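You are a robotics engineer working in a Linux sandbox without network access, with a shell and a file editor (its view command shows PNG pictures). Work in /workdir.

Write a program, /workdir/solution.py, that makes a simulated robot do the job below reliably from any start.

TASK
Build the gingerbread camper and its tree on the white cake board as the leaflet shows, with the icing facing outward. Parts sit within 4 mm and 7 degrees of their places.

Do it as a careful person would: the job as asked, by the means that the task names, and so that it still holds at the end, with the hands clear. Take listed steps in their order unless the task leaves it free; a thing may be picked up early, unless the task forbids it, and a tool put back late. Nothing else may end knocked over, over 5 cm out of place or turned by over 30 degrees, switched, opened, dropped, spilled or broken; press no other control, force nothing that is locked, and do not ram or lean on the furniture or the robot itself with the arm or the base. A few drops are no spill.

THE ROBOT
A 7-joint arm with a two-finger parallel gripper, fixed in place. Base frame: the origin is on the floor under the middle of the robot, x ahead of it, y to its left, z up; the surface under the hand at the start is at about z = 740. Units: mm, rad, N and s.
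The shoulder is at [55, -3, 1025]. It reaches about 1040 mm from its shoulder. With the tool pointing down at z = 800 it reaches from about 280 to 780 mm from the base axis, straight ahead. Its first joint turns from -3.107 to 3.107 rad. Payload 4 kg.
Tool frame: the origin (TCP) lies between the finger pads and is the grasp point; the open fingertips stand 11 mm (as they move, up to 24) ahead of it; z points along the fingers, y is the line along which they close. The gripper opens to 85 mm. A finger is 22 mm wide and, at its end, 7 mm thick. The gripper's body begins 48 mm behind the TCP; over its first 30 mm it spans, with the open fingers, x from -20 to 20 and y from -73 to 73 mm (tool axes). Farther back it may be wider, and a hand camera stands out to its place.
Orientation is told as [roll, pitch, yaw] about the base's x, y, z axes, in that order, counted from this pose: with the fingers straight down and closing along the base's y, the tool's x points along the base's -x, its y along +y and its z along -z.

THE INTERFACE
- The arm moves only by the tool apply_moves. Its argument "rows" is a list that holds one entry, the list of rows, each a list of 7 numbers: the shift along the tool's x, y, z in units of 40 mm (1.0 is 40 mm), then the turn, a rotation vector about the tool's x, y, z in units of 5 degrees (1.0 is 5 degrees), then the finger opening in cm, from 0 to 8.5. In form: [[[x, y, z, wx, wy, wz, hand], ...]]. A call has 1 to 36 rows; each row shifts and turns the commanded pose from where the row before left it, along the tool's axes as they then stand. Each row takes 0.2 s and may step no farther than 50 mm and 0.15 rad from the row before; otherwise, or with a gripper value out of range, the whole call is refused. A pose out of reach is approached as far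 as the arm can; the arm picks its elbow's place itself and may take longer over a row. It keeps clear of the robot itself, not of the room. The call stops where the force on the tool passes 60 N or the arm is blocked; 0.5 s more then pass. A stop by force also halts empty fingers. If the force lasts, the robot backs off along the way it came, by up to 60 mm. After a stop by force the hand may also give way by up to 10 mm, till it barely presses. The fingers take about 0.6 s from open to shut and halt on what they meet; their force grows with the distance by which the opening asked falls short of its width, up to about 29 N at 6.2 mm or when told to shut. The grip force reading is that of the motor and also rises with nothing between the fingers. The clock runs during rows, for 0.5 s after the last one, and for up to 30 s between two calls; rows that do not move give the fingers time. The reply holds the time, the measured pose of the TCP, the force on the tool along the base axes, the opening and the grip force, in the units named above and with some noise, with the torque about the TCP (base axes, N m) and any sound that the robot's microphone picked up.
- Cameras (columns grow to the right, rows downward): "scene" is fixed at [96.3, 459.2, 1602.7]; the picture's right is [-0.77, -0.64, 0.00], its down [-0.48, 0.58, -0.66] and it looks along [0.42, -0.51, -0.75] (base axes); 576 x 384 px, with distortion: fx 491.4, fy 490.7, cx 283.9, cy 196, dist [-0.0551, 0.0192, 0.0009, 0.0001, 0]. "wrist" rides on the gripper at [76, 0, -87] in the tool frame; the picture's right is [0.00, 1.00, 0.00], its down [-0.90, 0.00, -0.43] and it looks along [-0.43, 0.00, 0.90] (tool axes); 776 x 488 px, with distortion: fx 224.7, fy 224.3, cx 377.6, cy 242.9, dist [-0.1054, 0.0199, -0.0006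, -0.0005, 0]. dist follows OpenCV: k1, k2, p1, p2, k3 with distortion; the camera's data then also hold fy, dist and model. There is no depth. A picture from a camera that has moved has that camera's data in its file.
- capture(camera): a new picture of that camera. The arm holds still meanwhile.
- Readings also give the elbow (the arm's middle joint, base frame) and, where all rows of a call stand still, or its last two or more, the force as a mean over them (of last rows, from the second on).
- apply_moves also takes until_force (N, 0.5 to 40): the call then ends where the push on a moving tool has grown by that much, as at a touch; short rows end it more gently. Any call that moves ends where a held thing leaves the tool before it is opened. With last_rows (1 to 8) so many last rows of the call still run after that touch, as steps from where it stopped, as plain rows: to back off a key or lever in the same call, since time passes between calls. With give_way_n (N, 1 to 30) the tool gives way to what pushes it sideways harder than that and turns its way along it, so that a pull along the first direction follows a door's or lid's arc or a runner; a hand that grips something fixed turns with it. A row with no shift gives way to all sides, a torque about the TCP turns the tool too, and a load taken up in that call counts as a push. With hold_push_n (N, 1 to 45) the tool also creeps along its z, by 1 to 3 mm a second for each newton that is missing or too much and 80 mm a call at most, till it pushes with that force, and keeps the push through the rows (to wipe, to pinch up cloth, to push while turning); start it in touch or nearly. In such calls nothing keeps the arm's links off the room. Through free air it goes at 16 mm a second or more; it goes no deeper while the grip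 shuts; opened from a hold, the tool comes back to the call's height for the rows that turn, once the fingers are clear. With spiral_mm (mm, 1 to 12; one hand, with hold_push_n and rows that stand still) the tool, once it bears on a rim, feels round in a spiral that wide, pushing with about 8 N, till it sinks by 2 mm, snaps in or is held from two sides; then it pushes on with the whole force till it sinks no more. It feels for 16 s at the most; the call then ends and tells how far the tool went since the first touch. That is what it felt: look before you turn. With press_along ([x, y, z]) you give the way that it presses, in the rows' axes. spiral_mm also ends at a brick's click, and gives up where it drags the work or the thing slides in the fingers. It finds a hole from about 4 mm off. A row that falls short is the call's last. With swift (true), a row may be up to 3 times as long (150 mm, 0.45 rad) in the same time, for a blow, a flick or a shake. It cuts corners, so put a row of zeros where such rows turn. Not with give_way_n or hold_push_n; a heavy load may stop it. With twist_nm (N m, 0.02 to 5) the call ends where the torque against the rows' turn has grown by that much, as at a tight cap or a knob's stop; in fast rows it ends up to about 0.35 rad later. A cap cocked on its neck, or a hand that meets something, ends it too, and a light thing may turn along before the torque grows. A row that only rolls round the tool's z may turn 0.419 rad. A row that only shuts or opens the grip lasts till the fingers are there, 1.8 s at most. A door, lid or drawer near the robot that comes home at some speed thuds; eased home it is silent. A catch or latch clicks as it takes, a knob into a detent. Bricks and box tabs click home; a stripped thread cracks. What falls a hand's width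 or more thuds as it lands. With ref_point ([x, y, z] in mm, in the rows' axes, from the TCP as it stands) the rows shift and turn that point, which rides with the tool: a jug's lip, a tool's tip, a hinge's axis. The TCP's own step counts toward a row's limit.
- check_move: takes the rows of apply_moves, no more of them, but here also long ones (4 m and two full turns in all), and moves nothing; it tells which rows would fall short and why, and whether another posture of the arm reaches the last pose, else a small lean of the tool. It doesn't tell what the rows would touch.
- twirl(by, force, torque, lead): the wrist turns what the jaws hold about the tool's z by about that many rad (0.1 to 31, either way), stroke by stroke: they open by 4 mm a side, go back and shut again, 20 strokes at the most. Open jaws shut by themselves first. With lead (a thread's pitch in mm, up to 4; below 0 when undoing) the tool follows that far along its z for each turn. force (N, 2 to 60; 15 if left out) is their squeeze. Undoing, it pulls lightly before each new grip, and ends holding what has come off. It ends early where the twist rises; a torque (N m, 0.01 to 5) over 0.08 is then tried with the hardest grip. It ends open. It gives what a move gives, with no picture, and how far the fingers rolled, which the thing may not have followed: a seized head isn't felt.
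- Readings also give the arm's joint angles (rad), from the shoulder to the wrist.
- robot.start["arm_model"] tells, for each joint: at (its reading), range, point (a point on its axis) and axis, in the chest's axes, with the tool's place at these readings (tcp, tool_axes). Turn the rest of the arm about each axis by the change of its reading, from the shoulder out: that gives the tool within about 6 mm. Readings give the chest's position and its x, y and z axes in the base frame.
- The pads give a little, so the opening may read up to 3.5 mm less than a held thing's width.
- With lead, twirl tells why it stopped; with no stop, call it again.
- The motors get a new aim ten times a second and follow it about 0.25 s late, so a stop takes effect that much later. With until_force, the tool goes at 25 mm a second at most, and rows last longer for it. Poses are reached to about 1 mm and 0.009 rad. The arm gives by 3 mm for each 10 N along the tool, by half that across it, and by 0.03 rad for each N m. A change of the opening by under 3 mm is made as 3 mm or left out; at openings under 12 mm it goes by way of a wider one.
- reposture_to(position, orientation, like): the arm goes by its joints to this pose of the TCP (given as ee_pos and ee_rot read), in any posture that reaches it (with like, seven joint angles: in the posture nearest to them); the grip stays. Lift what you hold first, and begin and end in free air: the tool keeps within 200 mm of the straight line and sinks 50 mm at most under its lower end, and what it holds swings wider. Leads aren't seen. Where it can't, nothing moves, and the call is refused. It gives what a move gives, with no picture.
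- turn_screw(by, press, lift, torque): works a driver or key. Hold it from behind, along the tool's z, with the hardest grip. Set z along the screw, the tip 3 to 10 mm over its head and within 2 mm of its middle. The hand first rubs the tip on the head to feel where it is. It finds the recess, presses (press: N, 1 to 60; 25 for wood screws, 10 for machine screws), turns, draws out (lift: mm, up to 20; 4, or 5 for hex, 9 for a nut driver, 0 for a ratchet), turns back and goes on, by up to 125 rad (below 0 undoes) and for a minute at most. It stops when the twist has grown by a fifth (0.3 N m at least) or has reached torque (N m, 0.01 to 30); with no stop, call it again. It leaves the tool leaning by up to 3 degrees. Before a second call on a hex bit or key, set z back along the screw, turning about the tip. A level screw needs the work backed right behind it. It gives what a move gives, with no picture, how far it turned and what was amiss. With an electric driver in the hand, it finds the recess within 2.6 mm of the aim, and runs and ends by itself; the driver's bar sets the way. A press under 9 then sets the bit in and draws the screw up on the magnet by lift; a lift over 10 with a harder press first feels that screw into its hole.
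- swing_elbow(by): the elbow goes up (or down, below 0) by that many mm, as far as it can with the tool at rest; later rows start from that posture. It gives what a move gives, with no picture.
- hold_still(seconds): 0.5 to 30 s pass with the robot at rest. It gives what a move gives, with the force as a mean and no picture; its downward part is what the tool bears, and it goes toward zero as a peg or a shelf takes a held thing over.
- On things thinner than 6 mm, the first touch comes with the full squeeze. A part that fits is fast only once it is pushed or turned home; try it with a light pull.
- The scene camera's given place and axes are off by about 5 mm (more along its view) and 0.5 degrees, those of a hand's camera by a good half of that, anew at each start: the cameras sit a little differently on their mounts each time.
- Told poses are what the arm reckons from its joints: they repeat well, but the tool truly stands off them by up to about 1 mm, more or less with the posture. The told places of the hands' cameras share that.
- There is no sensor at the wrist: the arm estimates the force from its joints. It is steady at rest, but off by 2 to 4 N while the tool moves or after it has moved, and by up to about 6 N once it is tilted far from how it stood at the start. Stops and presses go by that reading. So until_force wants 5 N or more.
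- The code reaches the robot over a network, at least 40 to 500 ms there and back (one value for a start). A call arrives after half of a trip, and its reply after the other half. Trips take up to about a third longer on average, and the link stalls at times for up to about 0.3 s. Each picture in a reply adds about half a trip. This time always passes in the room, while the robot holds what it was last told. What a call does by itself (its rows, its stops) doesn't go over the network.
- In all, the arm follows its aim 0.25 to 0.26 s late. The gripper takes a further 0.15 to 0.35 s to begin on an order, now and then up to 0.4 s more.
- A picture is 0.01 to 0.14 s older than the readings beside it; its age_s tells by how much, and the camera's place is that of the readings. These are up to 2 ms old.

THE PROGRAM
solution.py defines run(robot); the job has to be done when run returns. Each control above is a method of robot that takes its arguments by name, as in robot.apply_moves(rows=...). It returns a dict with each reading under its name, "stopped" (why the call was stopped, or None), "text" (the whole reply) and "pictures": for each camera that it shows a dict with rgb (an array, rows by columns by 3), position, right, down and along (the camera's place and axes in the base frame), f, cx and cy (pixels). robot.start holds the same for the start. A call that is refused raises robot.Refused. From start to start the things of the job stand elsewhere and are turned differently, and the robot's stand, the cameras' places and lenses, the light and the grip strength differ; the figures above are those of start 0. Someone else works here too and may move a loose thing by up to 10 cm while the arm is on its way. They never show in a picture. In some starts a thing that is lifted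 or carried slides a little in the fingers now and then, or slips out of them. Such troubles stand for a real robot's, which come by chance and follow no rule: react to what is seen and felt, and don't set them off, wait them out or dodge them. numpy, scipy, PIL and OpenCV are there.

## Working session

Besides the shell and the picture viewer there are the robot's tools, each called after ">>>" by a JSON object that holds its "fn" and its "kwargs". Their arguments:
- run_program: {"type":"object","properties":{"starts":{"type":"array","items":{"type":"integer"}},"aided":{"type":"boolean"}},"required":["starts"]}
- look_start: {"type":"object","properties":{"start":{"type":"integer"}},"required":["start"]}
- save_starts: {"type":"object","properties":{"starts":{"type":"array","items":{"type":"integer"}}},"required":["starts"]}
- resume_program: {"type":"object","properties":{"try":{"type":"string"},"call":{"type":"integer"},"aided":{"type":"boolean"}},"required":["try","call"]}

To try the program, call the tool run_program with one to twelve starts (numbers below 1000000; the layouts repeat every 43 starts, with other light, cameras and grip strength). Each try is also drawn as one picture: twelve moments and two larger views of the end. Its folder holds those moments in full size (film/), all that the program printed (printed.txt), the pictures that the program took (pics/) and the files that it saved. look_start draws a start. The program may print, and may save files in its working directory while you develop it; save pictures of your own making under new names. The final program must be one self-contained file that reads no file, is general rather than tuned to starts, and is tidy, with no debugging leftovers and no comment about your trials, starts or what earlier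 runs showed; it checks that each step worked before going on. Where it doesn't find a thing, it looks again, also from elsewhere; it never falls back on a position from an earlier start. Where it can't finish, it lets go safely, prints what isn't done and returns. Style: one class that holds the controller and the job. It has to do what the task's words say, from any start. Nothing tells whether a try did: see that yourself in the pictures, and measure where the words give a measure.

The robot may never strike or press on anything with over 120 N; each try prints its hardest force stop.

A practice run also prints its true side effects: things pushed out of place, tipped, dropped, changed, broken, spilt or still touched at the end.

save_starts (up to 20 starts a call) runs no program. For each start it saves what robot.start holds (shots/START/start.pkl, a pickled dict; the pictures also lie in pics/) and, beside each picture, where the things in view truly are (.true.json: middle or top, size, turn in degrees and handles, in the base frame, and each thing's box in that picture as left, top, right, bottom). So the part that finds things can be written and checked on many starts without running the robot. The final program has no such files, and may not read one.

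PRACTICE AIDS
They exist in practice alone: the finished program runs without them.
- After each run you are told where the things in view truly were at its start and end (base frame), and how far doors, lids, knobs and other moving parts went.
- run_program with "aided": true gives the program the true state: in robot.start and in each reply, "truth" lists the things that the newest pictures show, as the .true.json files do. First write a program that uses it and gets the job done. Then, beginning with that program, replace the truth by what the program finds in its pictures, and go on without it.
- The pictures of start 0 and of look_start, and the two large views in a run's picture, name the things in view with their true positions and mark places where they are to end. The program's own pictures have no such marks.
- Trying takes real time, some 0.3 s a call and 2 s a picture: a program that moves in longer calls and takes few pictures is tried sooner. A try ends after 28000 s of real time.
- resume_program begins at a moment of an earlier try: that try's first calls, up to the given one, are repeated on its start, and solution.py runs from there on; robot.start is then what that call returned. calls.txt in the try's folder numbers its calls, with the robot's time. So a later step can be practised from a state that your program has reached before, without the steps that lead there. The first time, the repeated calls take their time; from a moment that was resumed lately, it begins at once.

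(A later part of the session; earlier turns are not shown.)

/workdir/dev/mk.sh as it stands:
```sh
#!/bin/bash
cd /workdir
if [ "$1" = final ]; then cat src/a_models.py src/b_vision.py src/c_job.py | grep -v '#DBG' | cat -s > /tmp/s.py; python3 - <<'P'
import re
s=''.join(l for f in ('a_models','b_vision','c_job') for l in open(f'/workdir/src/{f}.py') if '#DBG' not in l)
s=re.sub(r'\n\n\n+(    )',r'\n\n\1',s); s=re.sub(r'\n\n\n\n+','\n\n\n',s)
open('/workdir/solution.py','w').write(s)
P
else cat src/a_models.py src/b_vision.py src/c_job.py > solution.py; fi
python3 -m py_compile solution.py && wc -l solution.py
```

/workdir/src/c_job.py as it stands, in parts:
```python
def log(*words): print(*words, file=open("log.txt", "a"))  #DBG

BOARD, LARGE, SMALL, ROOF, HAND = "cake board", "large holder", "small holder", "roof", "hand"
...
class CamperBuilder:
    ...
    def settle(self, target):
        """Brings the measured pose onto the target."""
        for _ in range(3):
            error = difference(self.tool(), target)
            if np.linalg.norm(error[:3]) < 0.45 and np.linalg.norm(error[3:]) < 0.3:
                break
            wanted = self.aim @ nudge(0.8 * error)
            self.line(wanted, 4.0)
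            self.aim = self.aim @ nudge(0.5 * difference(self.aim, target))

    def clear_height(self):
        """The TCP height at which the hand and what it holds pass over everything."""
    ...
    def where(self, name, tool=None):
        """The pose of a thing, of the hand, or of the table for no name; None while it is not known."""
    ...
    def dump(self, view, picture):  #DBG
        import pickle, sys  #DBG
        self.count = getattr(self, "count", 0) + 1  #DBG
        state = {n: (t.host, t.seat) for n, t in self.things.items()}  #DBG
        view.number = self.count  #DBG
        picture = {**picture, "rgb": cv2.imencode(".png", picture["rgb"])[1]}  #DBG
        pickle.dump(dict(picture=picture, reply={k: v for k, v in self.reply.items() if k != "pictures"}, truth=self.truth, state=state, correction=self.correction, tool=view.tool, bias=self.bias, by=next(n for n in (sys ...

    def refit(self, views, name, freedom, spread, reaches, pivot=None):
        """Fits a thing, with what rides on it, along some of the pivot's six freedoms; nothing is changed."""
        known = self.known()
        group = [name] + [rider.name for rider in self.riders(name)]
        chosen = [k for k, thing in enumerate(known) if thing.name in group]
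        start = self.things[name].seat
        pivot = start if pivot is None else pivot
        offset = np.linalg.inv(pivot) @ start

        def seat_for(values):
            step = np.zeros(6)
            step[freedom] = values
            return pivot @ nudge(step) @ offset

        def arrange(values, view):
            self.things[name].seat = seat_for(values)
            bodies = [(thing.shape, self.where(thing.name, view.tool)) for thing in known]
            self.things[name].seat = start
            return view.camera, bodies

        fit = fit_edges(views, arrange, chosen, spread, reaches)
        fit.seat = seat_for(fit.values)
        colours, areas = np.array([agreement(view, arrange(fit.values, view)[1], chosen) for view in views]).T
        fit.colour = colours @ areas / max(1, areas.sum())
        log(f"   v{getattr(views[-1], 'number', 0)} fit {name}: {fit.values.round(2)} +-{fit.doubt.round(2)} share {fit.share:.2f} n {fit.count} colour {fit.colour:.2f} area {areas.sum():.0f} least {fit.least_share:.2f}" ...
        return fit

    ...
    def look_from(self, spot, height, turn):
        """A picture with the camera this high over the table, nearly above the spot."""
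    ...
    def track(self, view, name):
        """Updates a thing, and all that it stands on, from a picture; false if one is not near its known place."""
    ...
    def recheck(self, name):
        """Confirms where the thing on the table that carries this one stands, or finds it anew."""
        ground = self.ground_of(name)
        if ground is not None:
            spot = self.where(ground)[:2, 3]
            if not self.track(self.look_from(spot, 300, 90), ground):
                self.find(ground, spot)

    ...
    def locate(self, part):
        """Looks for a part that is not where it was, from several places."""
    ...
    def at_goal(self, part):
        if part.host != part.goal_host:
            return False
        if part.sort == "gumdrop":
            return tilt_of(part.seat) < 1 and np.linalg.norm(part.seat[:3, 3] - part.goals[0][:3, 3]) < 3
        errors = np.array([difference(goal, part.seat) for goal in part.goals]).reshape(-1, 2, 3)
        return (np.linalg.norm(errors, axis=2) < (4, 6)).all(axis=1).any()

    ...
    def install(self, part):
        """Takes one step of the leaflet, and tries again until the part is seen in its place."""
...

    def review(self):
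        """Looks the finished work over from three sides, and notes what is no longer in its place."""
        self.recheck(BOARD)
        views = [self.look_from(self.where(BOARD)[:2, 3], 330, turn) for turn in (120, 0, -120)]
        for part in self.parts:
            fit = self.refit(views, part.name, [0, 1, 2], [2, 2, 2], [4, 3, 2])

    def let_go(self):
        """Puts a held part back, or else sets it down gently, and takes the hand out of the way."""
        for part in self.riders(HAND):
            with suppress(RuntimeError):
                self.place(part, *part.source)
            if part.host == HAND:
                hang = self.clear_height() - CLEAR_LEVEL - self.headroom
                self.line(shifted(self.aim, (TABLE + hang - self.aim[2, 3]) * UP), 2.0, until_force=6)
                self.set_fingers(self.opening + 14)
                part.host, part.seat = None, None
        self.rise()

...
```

>>> {"fn": "resume_program", "kwargs": {"try": "025_start17", "call": 278, "aided": true}}

```text
start 17: the program ran to its end; ended at 587 s after 107 calls; force stops 0; side effects: none; picture: runs/040_start17/film.png
truly, at the start (base frame, mm): slotted cake board middle [435.0, -393.0, 751.0], turned -29.0 degrees; door side cookie middle [609.0, -222.0, 801.0], turned -124.0 degrees; window side cookie middle [671.0, -264.0, 801.0], turned 56.0 degrees; end wall cookie middle [760.0, -266.0, 793.0], turned -124.0 degrees; chocolate wheel cookie middle [212.0, -517.0, 771.0], turned -145.0 degrees; end wall cookie middle [706.0, -346.0, 793.0], turned -124.0 degrees; chocolate wheel cookie middle [136.0, -569.0, 771.0], turned -145.0 degrees; roof cookie middle [363.0, -644.0, 751.0], turned 67.0 degrees; red gumdrop middle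 [103.0, -537.0, 772.0], turned -145.0 degrees; green gumdrop middle [194.0, -475.0, 772.0], turned -145.0 degrees; yellow gumdrop middle [148.0, -506.0, 772.0], turned -145.0 degrees; forked tree cookie middle [243.0, -562.0, 792.0], turned -145.0 degrees; pointed tree cookie middle [167.0, -614.0, 796.0], turned -145.0 degrees; small cookie holder middle [180.0, -551.0, 751.0], turned -145.0 degrees
truly, at the end (base frame, mm): slotted cake board middle [435.0, -393.0, 751.0], turned -29.0 degrees; door side cookie middle [384.0, -408.0, 801.0], turned -29.0 degrees; window side cookie middle [420.0, -343.0, 801.0], turned 151.0 degrees; end wall cookie middle [457.0, -406.0, 793.0], turned 61.0 degrees; chocolate wheel cookie middle [408.0, -319.0, 771.0], turned 151.0 degrees; roof cookie middle [400.0, -375.0, 855.0], turned -29.0 degrees; red gumdrop middle [103.0, -537.0, 772.0], turned -145.0 degrees; green gumdrop middle [194.0, -475.0, 772.0], turned -145.0 degrees; yellow gumdrop middle [455.0, -380.0, 861.0], turned 147.0 degrees; forked tree cookie middle [243.0, -562.0, 792.0], turned -145.0 degrees; pointed tree cookie middle [167.0, -614.0, 796.0], turned -145.0 degrees; large cookie holder middle [671.0, -264.0, 751.0], turned -124.0 degrees; leaflet middle [606.0, -668.0, 873.0], turned -135.0 degrees; small cookie holder middle [180.0, -551.0, 751.0], turned -145.0 degrees
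The camper and its tree are built.
```

```bash
cd /workdir && cat runs/040_start17/log.txt | cut -c1-200 | head -90
```

```text
   v1 fit yellow gumdrop: [-0.24 -0.39] +-[0.31 0.41] share 0.65 n 15 colour 0.98 area 555 least 0.48
   v2 fit cake board: [-0.16  0.46 -0.  ] +-[0.08 0.05 0.04] share 0.83 n 805 colour 0.86 area 36545 least 0.71
   v3 fit yellow gumdrop: [-1.96 -0.1 ] +-[0.38 0.37] share 0.68 n 19 colour 0.98 area 490 least 0.57
   silhouettes 6 [(np.float64(5.4), 0.5, -0.8, 0.3), (np.float64(19.5), -0.4, 0.9, 0.2), (np.float64(19.6), -0.4, 0.9, 0.2), (np.float64(21.4), -0.1, 0.9, -0.3)]
   NOTE survey [ 456.9 -384.   861.8] tilt 70 toward -57 misfit 0.65
inspect False
STEP yellow gumdrop 438.2
   plan yellow gumdrop: cost 5.7 small holder NOTE righting sense 1 pitches [-5. 55.] cover 4.4 left 10 height 10.4
   v10 fit cake board: [ 0.09 -0.1  -0.03] +-[0.08 0.05 0.04] share 0.78 n 828 colour 0.84 area 37034 least 0.53
   v10 fit roof: [-0.03 -0.22  0.03] +-[0.09 0.08 0.11] share 0.78 n 419 colour 0.75 area 11126 least 0.65
   v10 fit yellow gumdrop: [0.65 0.15] +-[0.45 0.26] share 0.81 n 35 colour 0.95 area 589 least 0.76
   v11 fit yellow gumdrop: [ 0.58 -0.15] +-[0.28 0.19] share 0.80 n 41 colour 0.85 area 842 least 0.70
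   grip asked 17.95 gap 18.4 force 0.0 [-3.4, -0.1, 0.2]
   grip asked 17.70 gap 17.7 force 0.3 [-3.5, 0.1, 0.3]
   grip asked 16.95 gap 17.2 force 0.1 [-3.4, 0.1, 0.3]
   grip asked 16.40 gap 17.2 force 1.7 [-3.5, 0.0, 0.4]
   closed 17.2 2.2 [-3.5, 0.0, 0.4] [ 0.18  0.09 -0.17  0.    0.27  0.01]
   lifted 17.2 2.0 [-1.6, 0.1, -3.2]
   v12 fit small holder: [ 0.08  0.66 -0.25] +-[0.22 0.31 0.23] share 0.90 n 111 colour 0.88 area 5210 least 0.86
   v13 fit small holder: [-0.15 -1.12  0.53] +-[0.11 0.12 0.11] share 0.85 n 274 colour 0.87 area 21607 least 0.71
   v14 fit small holder: [-0.02 -0.04  0.17] +-[0.1  0.09 0.09] share 0.78 n 289 colour 0.85 area 34142 least 0.57
   feel gumdrop above [-2.6, 1.3, 0.3] [ 0.1 -0.3  7. ]
   feel gumdrop down [-3.0, 2.7, 2.2] [ 0.  -0.3  0.1]
   seated [ 0.01 -0.28  0.07] [-3.0, 2.7, 2.2] 17.2 1.8
   v15 fit yellow gumdrop: [-1.84  0.78] +-[0.28 0.24] share 0.71 n 30 colour 0.92 area 555 least 0.59
   v16 fit small holder: [-0.04  0.5  -0.47] +-[0.1  0.08 0.08] share 0.90 n 475 colour 0.90 area 20112 least 0.85
   v17 fit yellow gumdrop: [-0.57 -0.15] +-[0.39 0.43] share 1.00 n 26 colour 0.97 area 226 least 1.00
   v17 fit yellow gumdrop: [0. 0.] +-[4. 4.] share 0.00 n 0 colour 0.49 area 213 least 0.09
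   silhouettes 6 [(np.float64(1.8), 0.0, -0.0, 1.0), (np.float64(1.9), 0.0, 0.0, 1.0), (np.float64(18.8), -0.5, -0.9, -0.2), (np.float64(19.0), -1.0, -0.1, -0.1)]
   NOTE survey [ 149.9 -506.   770.9] tilt 1 toward -1 misfit 0.33
   plan yellow gumdrop: cost 0.1 roof heading 270 pitch 0 lean 0 goal 2
   v24 fit small holder: [ 0.16 -0.01 -0.02] +-[0.1  0.07 0.07] share 0.91 n 494 colour 0.91 area 24465 least 0.79
   v24 fit yellow gumdrop: [0.04 0.22] +-[0.36 0.4 ] share 1.00 n 27 colour 0.97 area 237 least 1.00
   v25 fit small holder: [ 0.21 -0.28 -0.03] +-[0.07 0.05 0.05] share 0.79 n 403 colour 0.91 area 56771 least 0.59
   v25 fit yellow gumdrop: [0.03 0.22] +-[0.18 0.22] share 1.00 n 41 colour 0.96 area 533 least 1.00
   v26 fit yellow gumdrop: [0.2  0.31] +-[0.15 0.2 ] share 0.96 n 50 colour 0.94 area 830 least 0.94
   grip asked 15.95 gap 16.3 force 1.1 [-2.3, 1.9, -0.8]
   grip asked 15.60 gap 16.3 force 2.9 [-2.4, 2.1, -1.0]
   closed 16.3 2.9 [-2.4, 2.1, -1.0] [-0.21  0.02  0.05  0.06 -0.11 -0.05]
   lifted 16.3 2.9 [-1.7, 0.5, -4.3]
   v27 fit cake board: [ 0.02  0.1  -0.02] +-[0.08 0.05 0.04] share 0.82 n 824 colour 0.84 area 35731 least 0.61
   v27 fit roof: [-0.05  0.01  0.07] +-[0.08 0.08 0.1 ] share 0.84 n 412 colour 0.75 area 11490 least 0.75
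   v28 fit cake board: [-0.04  0.2  -0.03] +-[0.07 0.05 0.04] share 0.80 n 750 colour 0.84 area 40825 least 0.59
   v28 fit roof: [-0.04  0.05  0.05] +-[0.08 0.09 0.1 ] share 0.78 n 356 colour 0.72 area 12010 least 0.67
   feel gumdrop above [0.2, -1.8, 0.5] [-0.4  0.5  6.5]
   feel gumdrop down [-1.4, -0.8, 0.4] [-0.1  0.1 -0.2]
   seated [-0.13  0.06 -0.19] [-1.4, -0.8, 0.4] 16.3 3.1
   v29 fit yellow gumdrop: [-0.37 -0.17] +-[0.34 0.38] share 0.77 n 17 colour 0.96 area 514 least 0.67
STEP review 0
```

```bash
cd /workdir && for r in 035_start17 035_start45; do sed -n '/STEP review/,$p' runs/$r/log.txt | cut -c1-170; grep feel runs/$r/log.txt | cut -c1-100| head -40; done; cat dev/judge.py; cat tmp/h2.py
```

```text
STEP review 0
   v92 fit cake board: [0.51 0.24 0.05] +-[0.08 0.05 0.05] share 0.88 n 889 colour 0.82 area 36148 least 0.82
   v95 fit first wheel: [0. 0. 0.] +-[2. 2. 2.] share 0.00 n 0 colour 0.00 area 0 least 0.00
   v95 fit second wheel: [0. 0. 0.] +-[2. 2. 2.] share 0.00 n 0 colour 0.00 area 0 least 0.00
   v95 fit rear wall: [0. 0. 0.] +-[2. 2. 2.] share 0.00 n 0 colour 0.00 area 0 least 0.00
   v95 fit front wall: [0. 0. 0.] +-[2. 2. 2.] share 0.00 n 0 colour 0.08 area 1 least 0.00
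   v95 fit window side: [ 0.83 -0.62  0.36] +-[0.25 0.28 1.4 ] share 0.96 n 55 colour 0.97 area 885 least 0.95
   v95 fit door side: [-1.08  0.9  -0.32] +-[0.33 0.34 1.62] share 0.96 n 46 colour 0.98 area 884 least 0.94
   v95 fit roof: [ 0.35 -0.15  0.04] +-[0.06 0.05 0.16] share 0.91 n 1476 colour 0.80 area 49440 least 0.90
   v95 fit yellow gumdrop: [-1.11  0.64  0.35] +-[0.39 0.4  1.82] share 0.67 n 34 colour 0.96 area 942 least 0.57
   v95 fit green gumdrop: [1.09 0.33 0.44] +-[0.38 0.37 1.78] share 0.80 n 35 colour 0.90 area 958 least 0.68
   v95 fit red gumdrop: [ 0.24  0.45 -0.26] +-[0.24 0.57 1.43] share 0.93 n 67 colour 0.94 area 1079 least 0.87
   v95 fit forked tree: [ 0.52  0.24 -0.58] +-[0.51 0.17 1.5 ] share 0.81 n 100 colour 0.74 area 1041 least 0.78
   v95 fit pointed tree: [-0.18  0.18 -1.92] +-[0.15 0.46 1.12] share 0.92 n 228 colour 0.73 area 3459 least 0.93
   feel wheel above [-1.1, -0.9, -0.1] [-0.4  0.2 16.1]
   feel wheel half [-0.8, 0.4, 1.1] [ 0.1 -0.1  3.3]
   feel wheel down [-0.7, -0.1, 1.0] [-0.4  0.2  0.6]
   feel wheel above [-1.2, -0.1, -1.1] [ 0.2  0.  16.1]
   feel wheel half [-3.4, -1.4, 0.5] [-0.   0.   3.8]
   feel wheel down [-3.3, -0.3, -0.4] [ 0.2 -0.1  0.3]
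   feel wall above [-3.2, -0.5, -0.3] [ 0.4  0.2 15. ]
   feel wall half [0.1, -0.4, -0.2] [ 0.2 -0.2  2.6]
   feel wall down [-0.1, -2.2, -1.2] [ 0.6 -0.   0.2]
   feel wall above [-1.3, 1.3, 0.6] [ 0.5  0.3 14.5]
   feel wall half [-2.1, 1.0, 0.5] [ 0.1 -0.   3. ]
   feel wall down [-2.5, 2.2, 1.6] [ 0.2 -0.   0.1]
   feel side above [-1.1, 2.0, -0.1] [-0.2 -0.3 15.1]
   feel side half [-2.4, -0.9, 0.2] [ 0.3 -0.3  3.3]
   feel side down [-2.2, -0.6, 0.1] [ 0.1 -0.4  0.1]
   feel side above [-4.1, -0.6, -3.2] [ 0.5 -0.1 14.9]
   feel side half [-2.6, -0.6, -2.4] [-0.  -0.2  3. ]
   feel side down [-2.1, 0.2, -1.7] [-0.  -0.2  0.6]
   feel roof above [-1.7, -0.3, -1.0] [-0.4 -0.2 12. ]
   feel roof half [-1.6, -1.2, -1.3] [-0.4 -0.1  3.1]
   feel roof down [-1.8, -1.3, 0.0] [ 0.1 -0.3 -0.1]
   feel gumdrop above [-1.6, -0.2, -0.3] [0.4 0.1 6.9]
   feel gumdrop down [-1.6, 0.0, 0.3] [ 0.5 -0.  -0.3]
   feel gumdrop above [-2.6, 0.1, 0.2] [-0.4  0.2  7.6]
   feel gumdrop down [-3.3, 0.2, 0.6] [-0.4  0.3 -0. ]
   feel gumdrop above [-2.1, -1.1, -0.2] [-0.2  0.2  6.8]
   feel gumdrop down [-2.9, -0.9, -0.2] [-0.1 -0.1  0.4]
   feel forked above [-2.1, 0.2, -2.0] [ 0.   0.1 15. ]
   feel forked half [-2.4, -0.2, 0.3] [-0.6 -0.5  3.4]
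   feel forked down [-3.1, -0.5, 0.2] [-0.2 -0.5  0.4]
   feel pointed above [-1.2, 0.4, -0.1] [ 0.   0.2 74.9]
   feel pointed half [-2.9, -0.6, -0.3] [ 0.   0.4 26.8]
   feel pointed down [-2.3, 1.5, 1.9] [0.1 0.1 0. ]
STEP review 0
   v89 fit cake board: [ 0.49 -0.04  0.02] +-[0.07 0.05 0.04] share 0.92 n 965 colour 0.79 area 37414 least 0.86
   v92 fit first wheel: [0. 0. 0.] +-[2. 2. 2.] share 0.00 n 0 colour 0.00 area 0 least 0.00
   v92 fit second wheel: [0. 0. 0.] +-[2. 2. 2.] share 0.00 n 0 colour 0.00 area 0 least 0.00
   v92 fit rear wall: [0. 0. 0.] +-[2. 2. 2.] share 0.00 n 0 colour 0.00 area 0 least 0.00
   v92 fit front wall: [0. 0. 0.] +-[2. 2. 2.] share 0.00 n 0 colour 0.33 area 5 least 0.00
   v92 fit window side: [-0.02 -0.49  0.43] +-[0.35 0.43 1.75] share 0.82 n 28 colour 0.84 area 956 least 0.74
   v92 fit door side: [-0.53 -0.57  1.19] +-[0.3  0.3  1.56] share 0.92 n 41 colour 0.93 area 953 least 0.84
   v92 fit roof: [-0.09  0.13  0.29] +-[0.06 0.04 0.15] share 0.91 n 1502 colour 0.76 area 50404 least 0.90
   v92 fit yellow gumdrop: [0.83 0.86 0.36] +-[0.37 0.35 1.64] share 0.84 n 37 colour 0.95 area 961 least 0.70
   v92 fit green gumdrop: [-0.03 -0.65  0.41] +-[0.36 0.34 1.67] share 0.76 n 37 colour 0.89 area 961 least 0.64
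   v92 fit red gumdrop: [0.84 0.27 1.47] +-[0.31 0.5  1.39] share 0.83 n 65 colour 0.92 area 1173 least 0.75
   v92 fit forked tree: [-0.03  0.31 -0.06] +-[0.49 0.16 1.47] share 0.85 n 101 colour 0.68 area 1071 least 0.81
   v92 fit pointed tree: [-0.33  0.32 -1.33] +-[0.16 0.42 1.05] share 0.94 n 216 colour 0.68 area 3559 least 0.95
   feel wheel above [1.2, 1.3, -0.6] [ 0.1  0.3 15.8]
   feel wheel half [1.1, 0.4, -0.4] [0.  0.8 3.1]
   feel wheel down [1.0, 0.9, -0.8] [0.2 0.6 0.2]
   feel wheel above [1.6, 0.2, -0.8] [ 0.2 -0.5 15.6]
   feel wheel half [0.8, -1.0, -0.5] [-0.   0.1  3.5]
   feel wheel down [0.9, -0.7, -0.6] [ 0.1 -0.1  1. ]
   feel wall above [0.9, 0.9, -2.2] [-0.1 -0.  14.8]
   feel wall half [1.7, 0.8, -1.7] [ 0.4 -0.   3.1]
   feel wall down [1.3, 0.4, -2.2] [ 0.1 -0.   0. ]
   feel wall above [0.5, -0.1, -0.5] [-0.3 -0.3 15. ]
   feel wall half [0.8, 0.2, -1.8] [ 0.  -0.2  2.9]
   feel wall down [1.3, 0.5, -1.0] [ 0.2 -0.1 -0.2]
   feel side above [1.6, 0.2, -1.3] [-0.  -0.1 15. ]
   feel side half [1.8, 1.1, -1.2] [-0.1  0.3  3.6]
   feel side down [1.6, 0.4, -1.2] [0.3 0.3 0.5]
   feel side above [1.2, 0.8, -0.3] [ 0.3  0.2 15.1]
   feel side half [1.7, 0.1, -1.2] [0.1 0.3 2.3]
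   feel side down [1.5, -0.5, -0.1] [0.5 0.  0.1]
   feel roof above [0.6, 1.1, -1.3] [ 0.3  0.1 12.5]
   feel roof half [0.8, 1.3, -0.8] [-0.  -0.2  3.6]
   feel roof down [1.0, 1.5, -1.1] [ 0.2 -0.5  0.6]
   feel gumdrop above [1.0, 0.1, -0.1] [ 0.1 -0.   6.9]
   feel gumdrop down [0.9, 0.4, 0.3] [ 0.  -0.1  0. ]
   feel gumdrop above [0.7, 0.6, -0.2] [0.2 0.2 6.6]
   feel gumdrop down [1.2, 1.4, 0.2] [-0.3 -0.4  0.1]
   feel gumdrop above [0.3, 1.4, -0.5] [0.1 0.1 7.3]
   feel gumdrop down [1.3, 1.0, -0.4] [0.2 0.6 0.7]
   feel forked above [0.4, 1.0, -0.8] [-0.2  0.2 14.8]
   feel forked half [1.0, 0.5, -1.2] [-0.5  0.2  3.1]
   feel forked down [0.6, 0.3, -0.6] [-0.6  0.2  0.2]
   feel pointed above [0.8, 0.6, -1.2] [ 0.1 -0.1 75.7]
   feel pointed half [0.6, 0.6, -0.2] [-0.2 -0.3 26.1]
   feel pointed down [0.7, 1.5, 2.5] [-0.1  0.5  0.2]
"""judges aided runs from the last truth of each part; also lists notable log lines"""
import sys; sys.path.insert(0,'/workdir/dev')
from ih import *
import re
GOAL={'wheel':[(-59,52.5,771,0,180),(-59,-52.5,771,0,180)],'end wall':[(-99,0,793,-90,360),(25,0,793,90,360)],'window side':[(-37,37,801,180,360)],'door side':[(-37,-37,801,0,360)],
 'roof':[(-37,0,855,0,360)],'yellow':[(13,22,861,0,1)],'green':[(13,-22,861,0,1)],'red gum':[(-87,0,861,0,1)],'forked':[(93,0,792,0,180)],'pointed':[(93,0,809,90,180)]}
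for d0 in sorted(sum([glob.glob(f'/workdir/runs/{r}') for r in sys.argv[1:]],[]),key=lambda p:int(p.split('start')[-1])):
    fs=sorted(glob.glob(d0+'/v[0-9]*.pkl')); T=[pickle.load(open(f,'rb'))['truth'] or [] for f in fs]
    B=[t for ts in T for t in ts if 'board' in t['name']]
    bad=[]; worst=0
    if B:
        b=B[-1]; F=np.linalg.inv(pose(*b['centre'][:2],0,b['yaw']))
        for key,gs in GOAL.items():
            for g in gs:
                res=None
                for ts in T[::-1]:
                    c=[t for t in ts if key in t['name'] and (len(gs)==1 or np.linalg.norm(moved(F,t['centre'])-g[:3])<40)]
                    if c: res=c[0]; break
                if res is None: bad.append(f'{key} absent'); continue
                e=np.linalg.norm(moved(F,res['centre'])-g[:3]); a=abs((res['yaw']-b['yaw']-g[3]+g[4]/2)%g[4]-g[4]/2); tl=0 if key=='wheel' else res['tilt']
                worst=max(worst,e)
                if e>3.5 or a>5 or tl>5: bad.append(f"{key} off {e:.0f} yaw {a:.0f} tilt {tl}")
    L=open(d0+'/log.txt').read().split('\n'); step=''; notes=[]; grips=[]
    for l in L:
        if l.startswith('STEP'): step=' '.join(l.split()[1:-1])
        if re.search('HEARD|LOST|FAILED|GAVE|stopped|lag|NOTE',l): notes.append(f'     [{step}] '+l.strip()[:170])
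        m=re.search(r'grip asked (\S+) gap (\S+) force (\S+)',l)
        if m: grips.append(float(m[3]))
    slid=[(n,k,e.round(1).tolist(),t['tilt']) for n,k,by,e,t,r in rows(os.path.basename(d0)) if np.linalg.norm(e)>2.8 or (t['tilt']>3 and k[-5:]!='wheel' and by!='find' and k!='roof')]
    print(os.path.basename(d0),'OK' if B and not bad else 'BAD '+'; '.join(bad),f'worst {worst:.1f} closings {len(grips)} maxF {max(grips,default=0)} views {len(fs)}')
    for n in notes[:10]: print(n)
    if slid: print('     in-hand:',slid[:6])
import glob,re,sys,collections,numpy as np
D=collections.defaultdict(list); S=collections.defaultdict(list); T=collections.defaultdict(list)
for f in sum([glob.glob(f'/workdir/runs/{r}/log.txt') for r in ('026_*','034_*')],[]):
    L=open(f).read().split('\n'); step=''
    for i,l in enumerate(L):
        if l.startswith('STEP'): step=l.split()[-2] if 'tree' not in l else l.split()[1]
        m=re.search(r'fit (cake board|\w+ holder|roof): \[([^\]]*)\] \+-\[([^\]]*)\] share (\S+) n (\d+) colour (\S+)',l)
        if m and len(m[2].split())==3: T[m[1],step].append([float(m[4]),float(m[6]),np.abs(np.array(m[2].split(),float)).max()])
        if l.strip().startswith('seated'):
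            a=[float(x) for x in re.findall(r'-?\d+\.\d*(?:e-?\d+)?',l)]; S[step].append(a[:6])
            m=re.search(r'fit .*: \[([^\]]*)\] \+-.* share (\S+) n (\d+) colour (\S+) area (\d+)',L[i+1])
            v=np.array(m[1].split(),float); D[step].append([np.abs(v[:3]).max(),np.abs(v[3:]).max(),float(m[2]),float(m[4]),float(m[5])])
for k in D:
    a=np.array(D[k]); s=np.array(S[k])
    print(k,len(a),'shift max',a[:,0].max().round(1),'turn max',a[:,1].max().round(1),'share min',a[:,2].min(),'colour min',a[:,3].min(),'area',a[:,4].min(),'| dz',np.percentile(s[:,2],[0,50,100]).round(1),'Fz',np.percentile(s[:,5],[0,50,100]).round(1))
for k in T:
    a=np.array(T[k]); print(k,len(a),'share',np.percentile(a[:,0],[0,5,50]).round(2),'colour',np.percentile(a[:,1],[0,5,50]).round(2),'move',np.percentile(a[:,2],[50,95,100]).round(1))
```

```bash
cd /workdir && python3 - <<'P'
s=open('src/c_job.py').read()
old=s[s.index('    def review(self):'):s.index('    def let_go(self):')]
new='''    def review(self):
        """Looks the work over from three sides; a part that shows out of its place is no longer done."""
        for _ in range(3):
            views = [self.look_from(self.where(BOARD)[:2, 3], 330, turn) for turn in (120, 0, -120)]
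            if all(self.track(view, BOARD) for view in views):
                break
            self.recheck(BOARD)
        for part in self.parts:
            fit = self.refit(views, part.name, [0, 1, 2], [2, 2, 2], [4, 3, 2])
            if fit.area > 500 and min(fit.colour, fit.share) < 0.4:
                log("   NOTE review doubts", part.name)  #DBG
                part.done = False
                if part.sort != "gumdrop":
                    raise RuntimeError(f"the {part.name} no longer shows in its place")
                self.locate(part)
                part.done = self.at_goal(part)

'''
s=s.replace(old,new)
old='''            for part in self.parts:
                log("STEP", part.name, self.reply["t"])  #DBG
                self.install(part)
            log("STEP review 0")  #DBG
            self.review()
'''
new='''            for _ in range(3):
                waiting = [part for part in self.parts if not part.done]
                for part in waiting:
                    log("STEP", part.name, self.reply["t"])  #DBG
                    self.install(part)
                if waiting:
                    log("STEP review 0")  #DBG
                    self.review()
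'''
assert old in s
s=s.replace(old,new)
old='''        fit.colour = colours @ areas / max(1, areas.sum())
'''
new='''        fit.area = areas.sum()
        fit.colour = colours @ areas / max(1, fit.area)
'''
assert old in s
s=s.replace(old,new)
s=s.replace("for k in (3, 4)) if n","for k in (3, 4, 5)) if n not in ('look', '<listcomp>') and n")
open('src/c_job.py','w').write(s)
P
dev/mk.sh
```

```text
1355 solution.py
```

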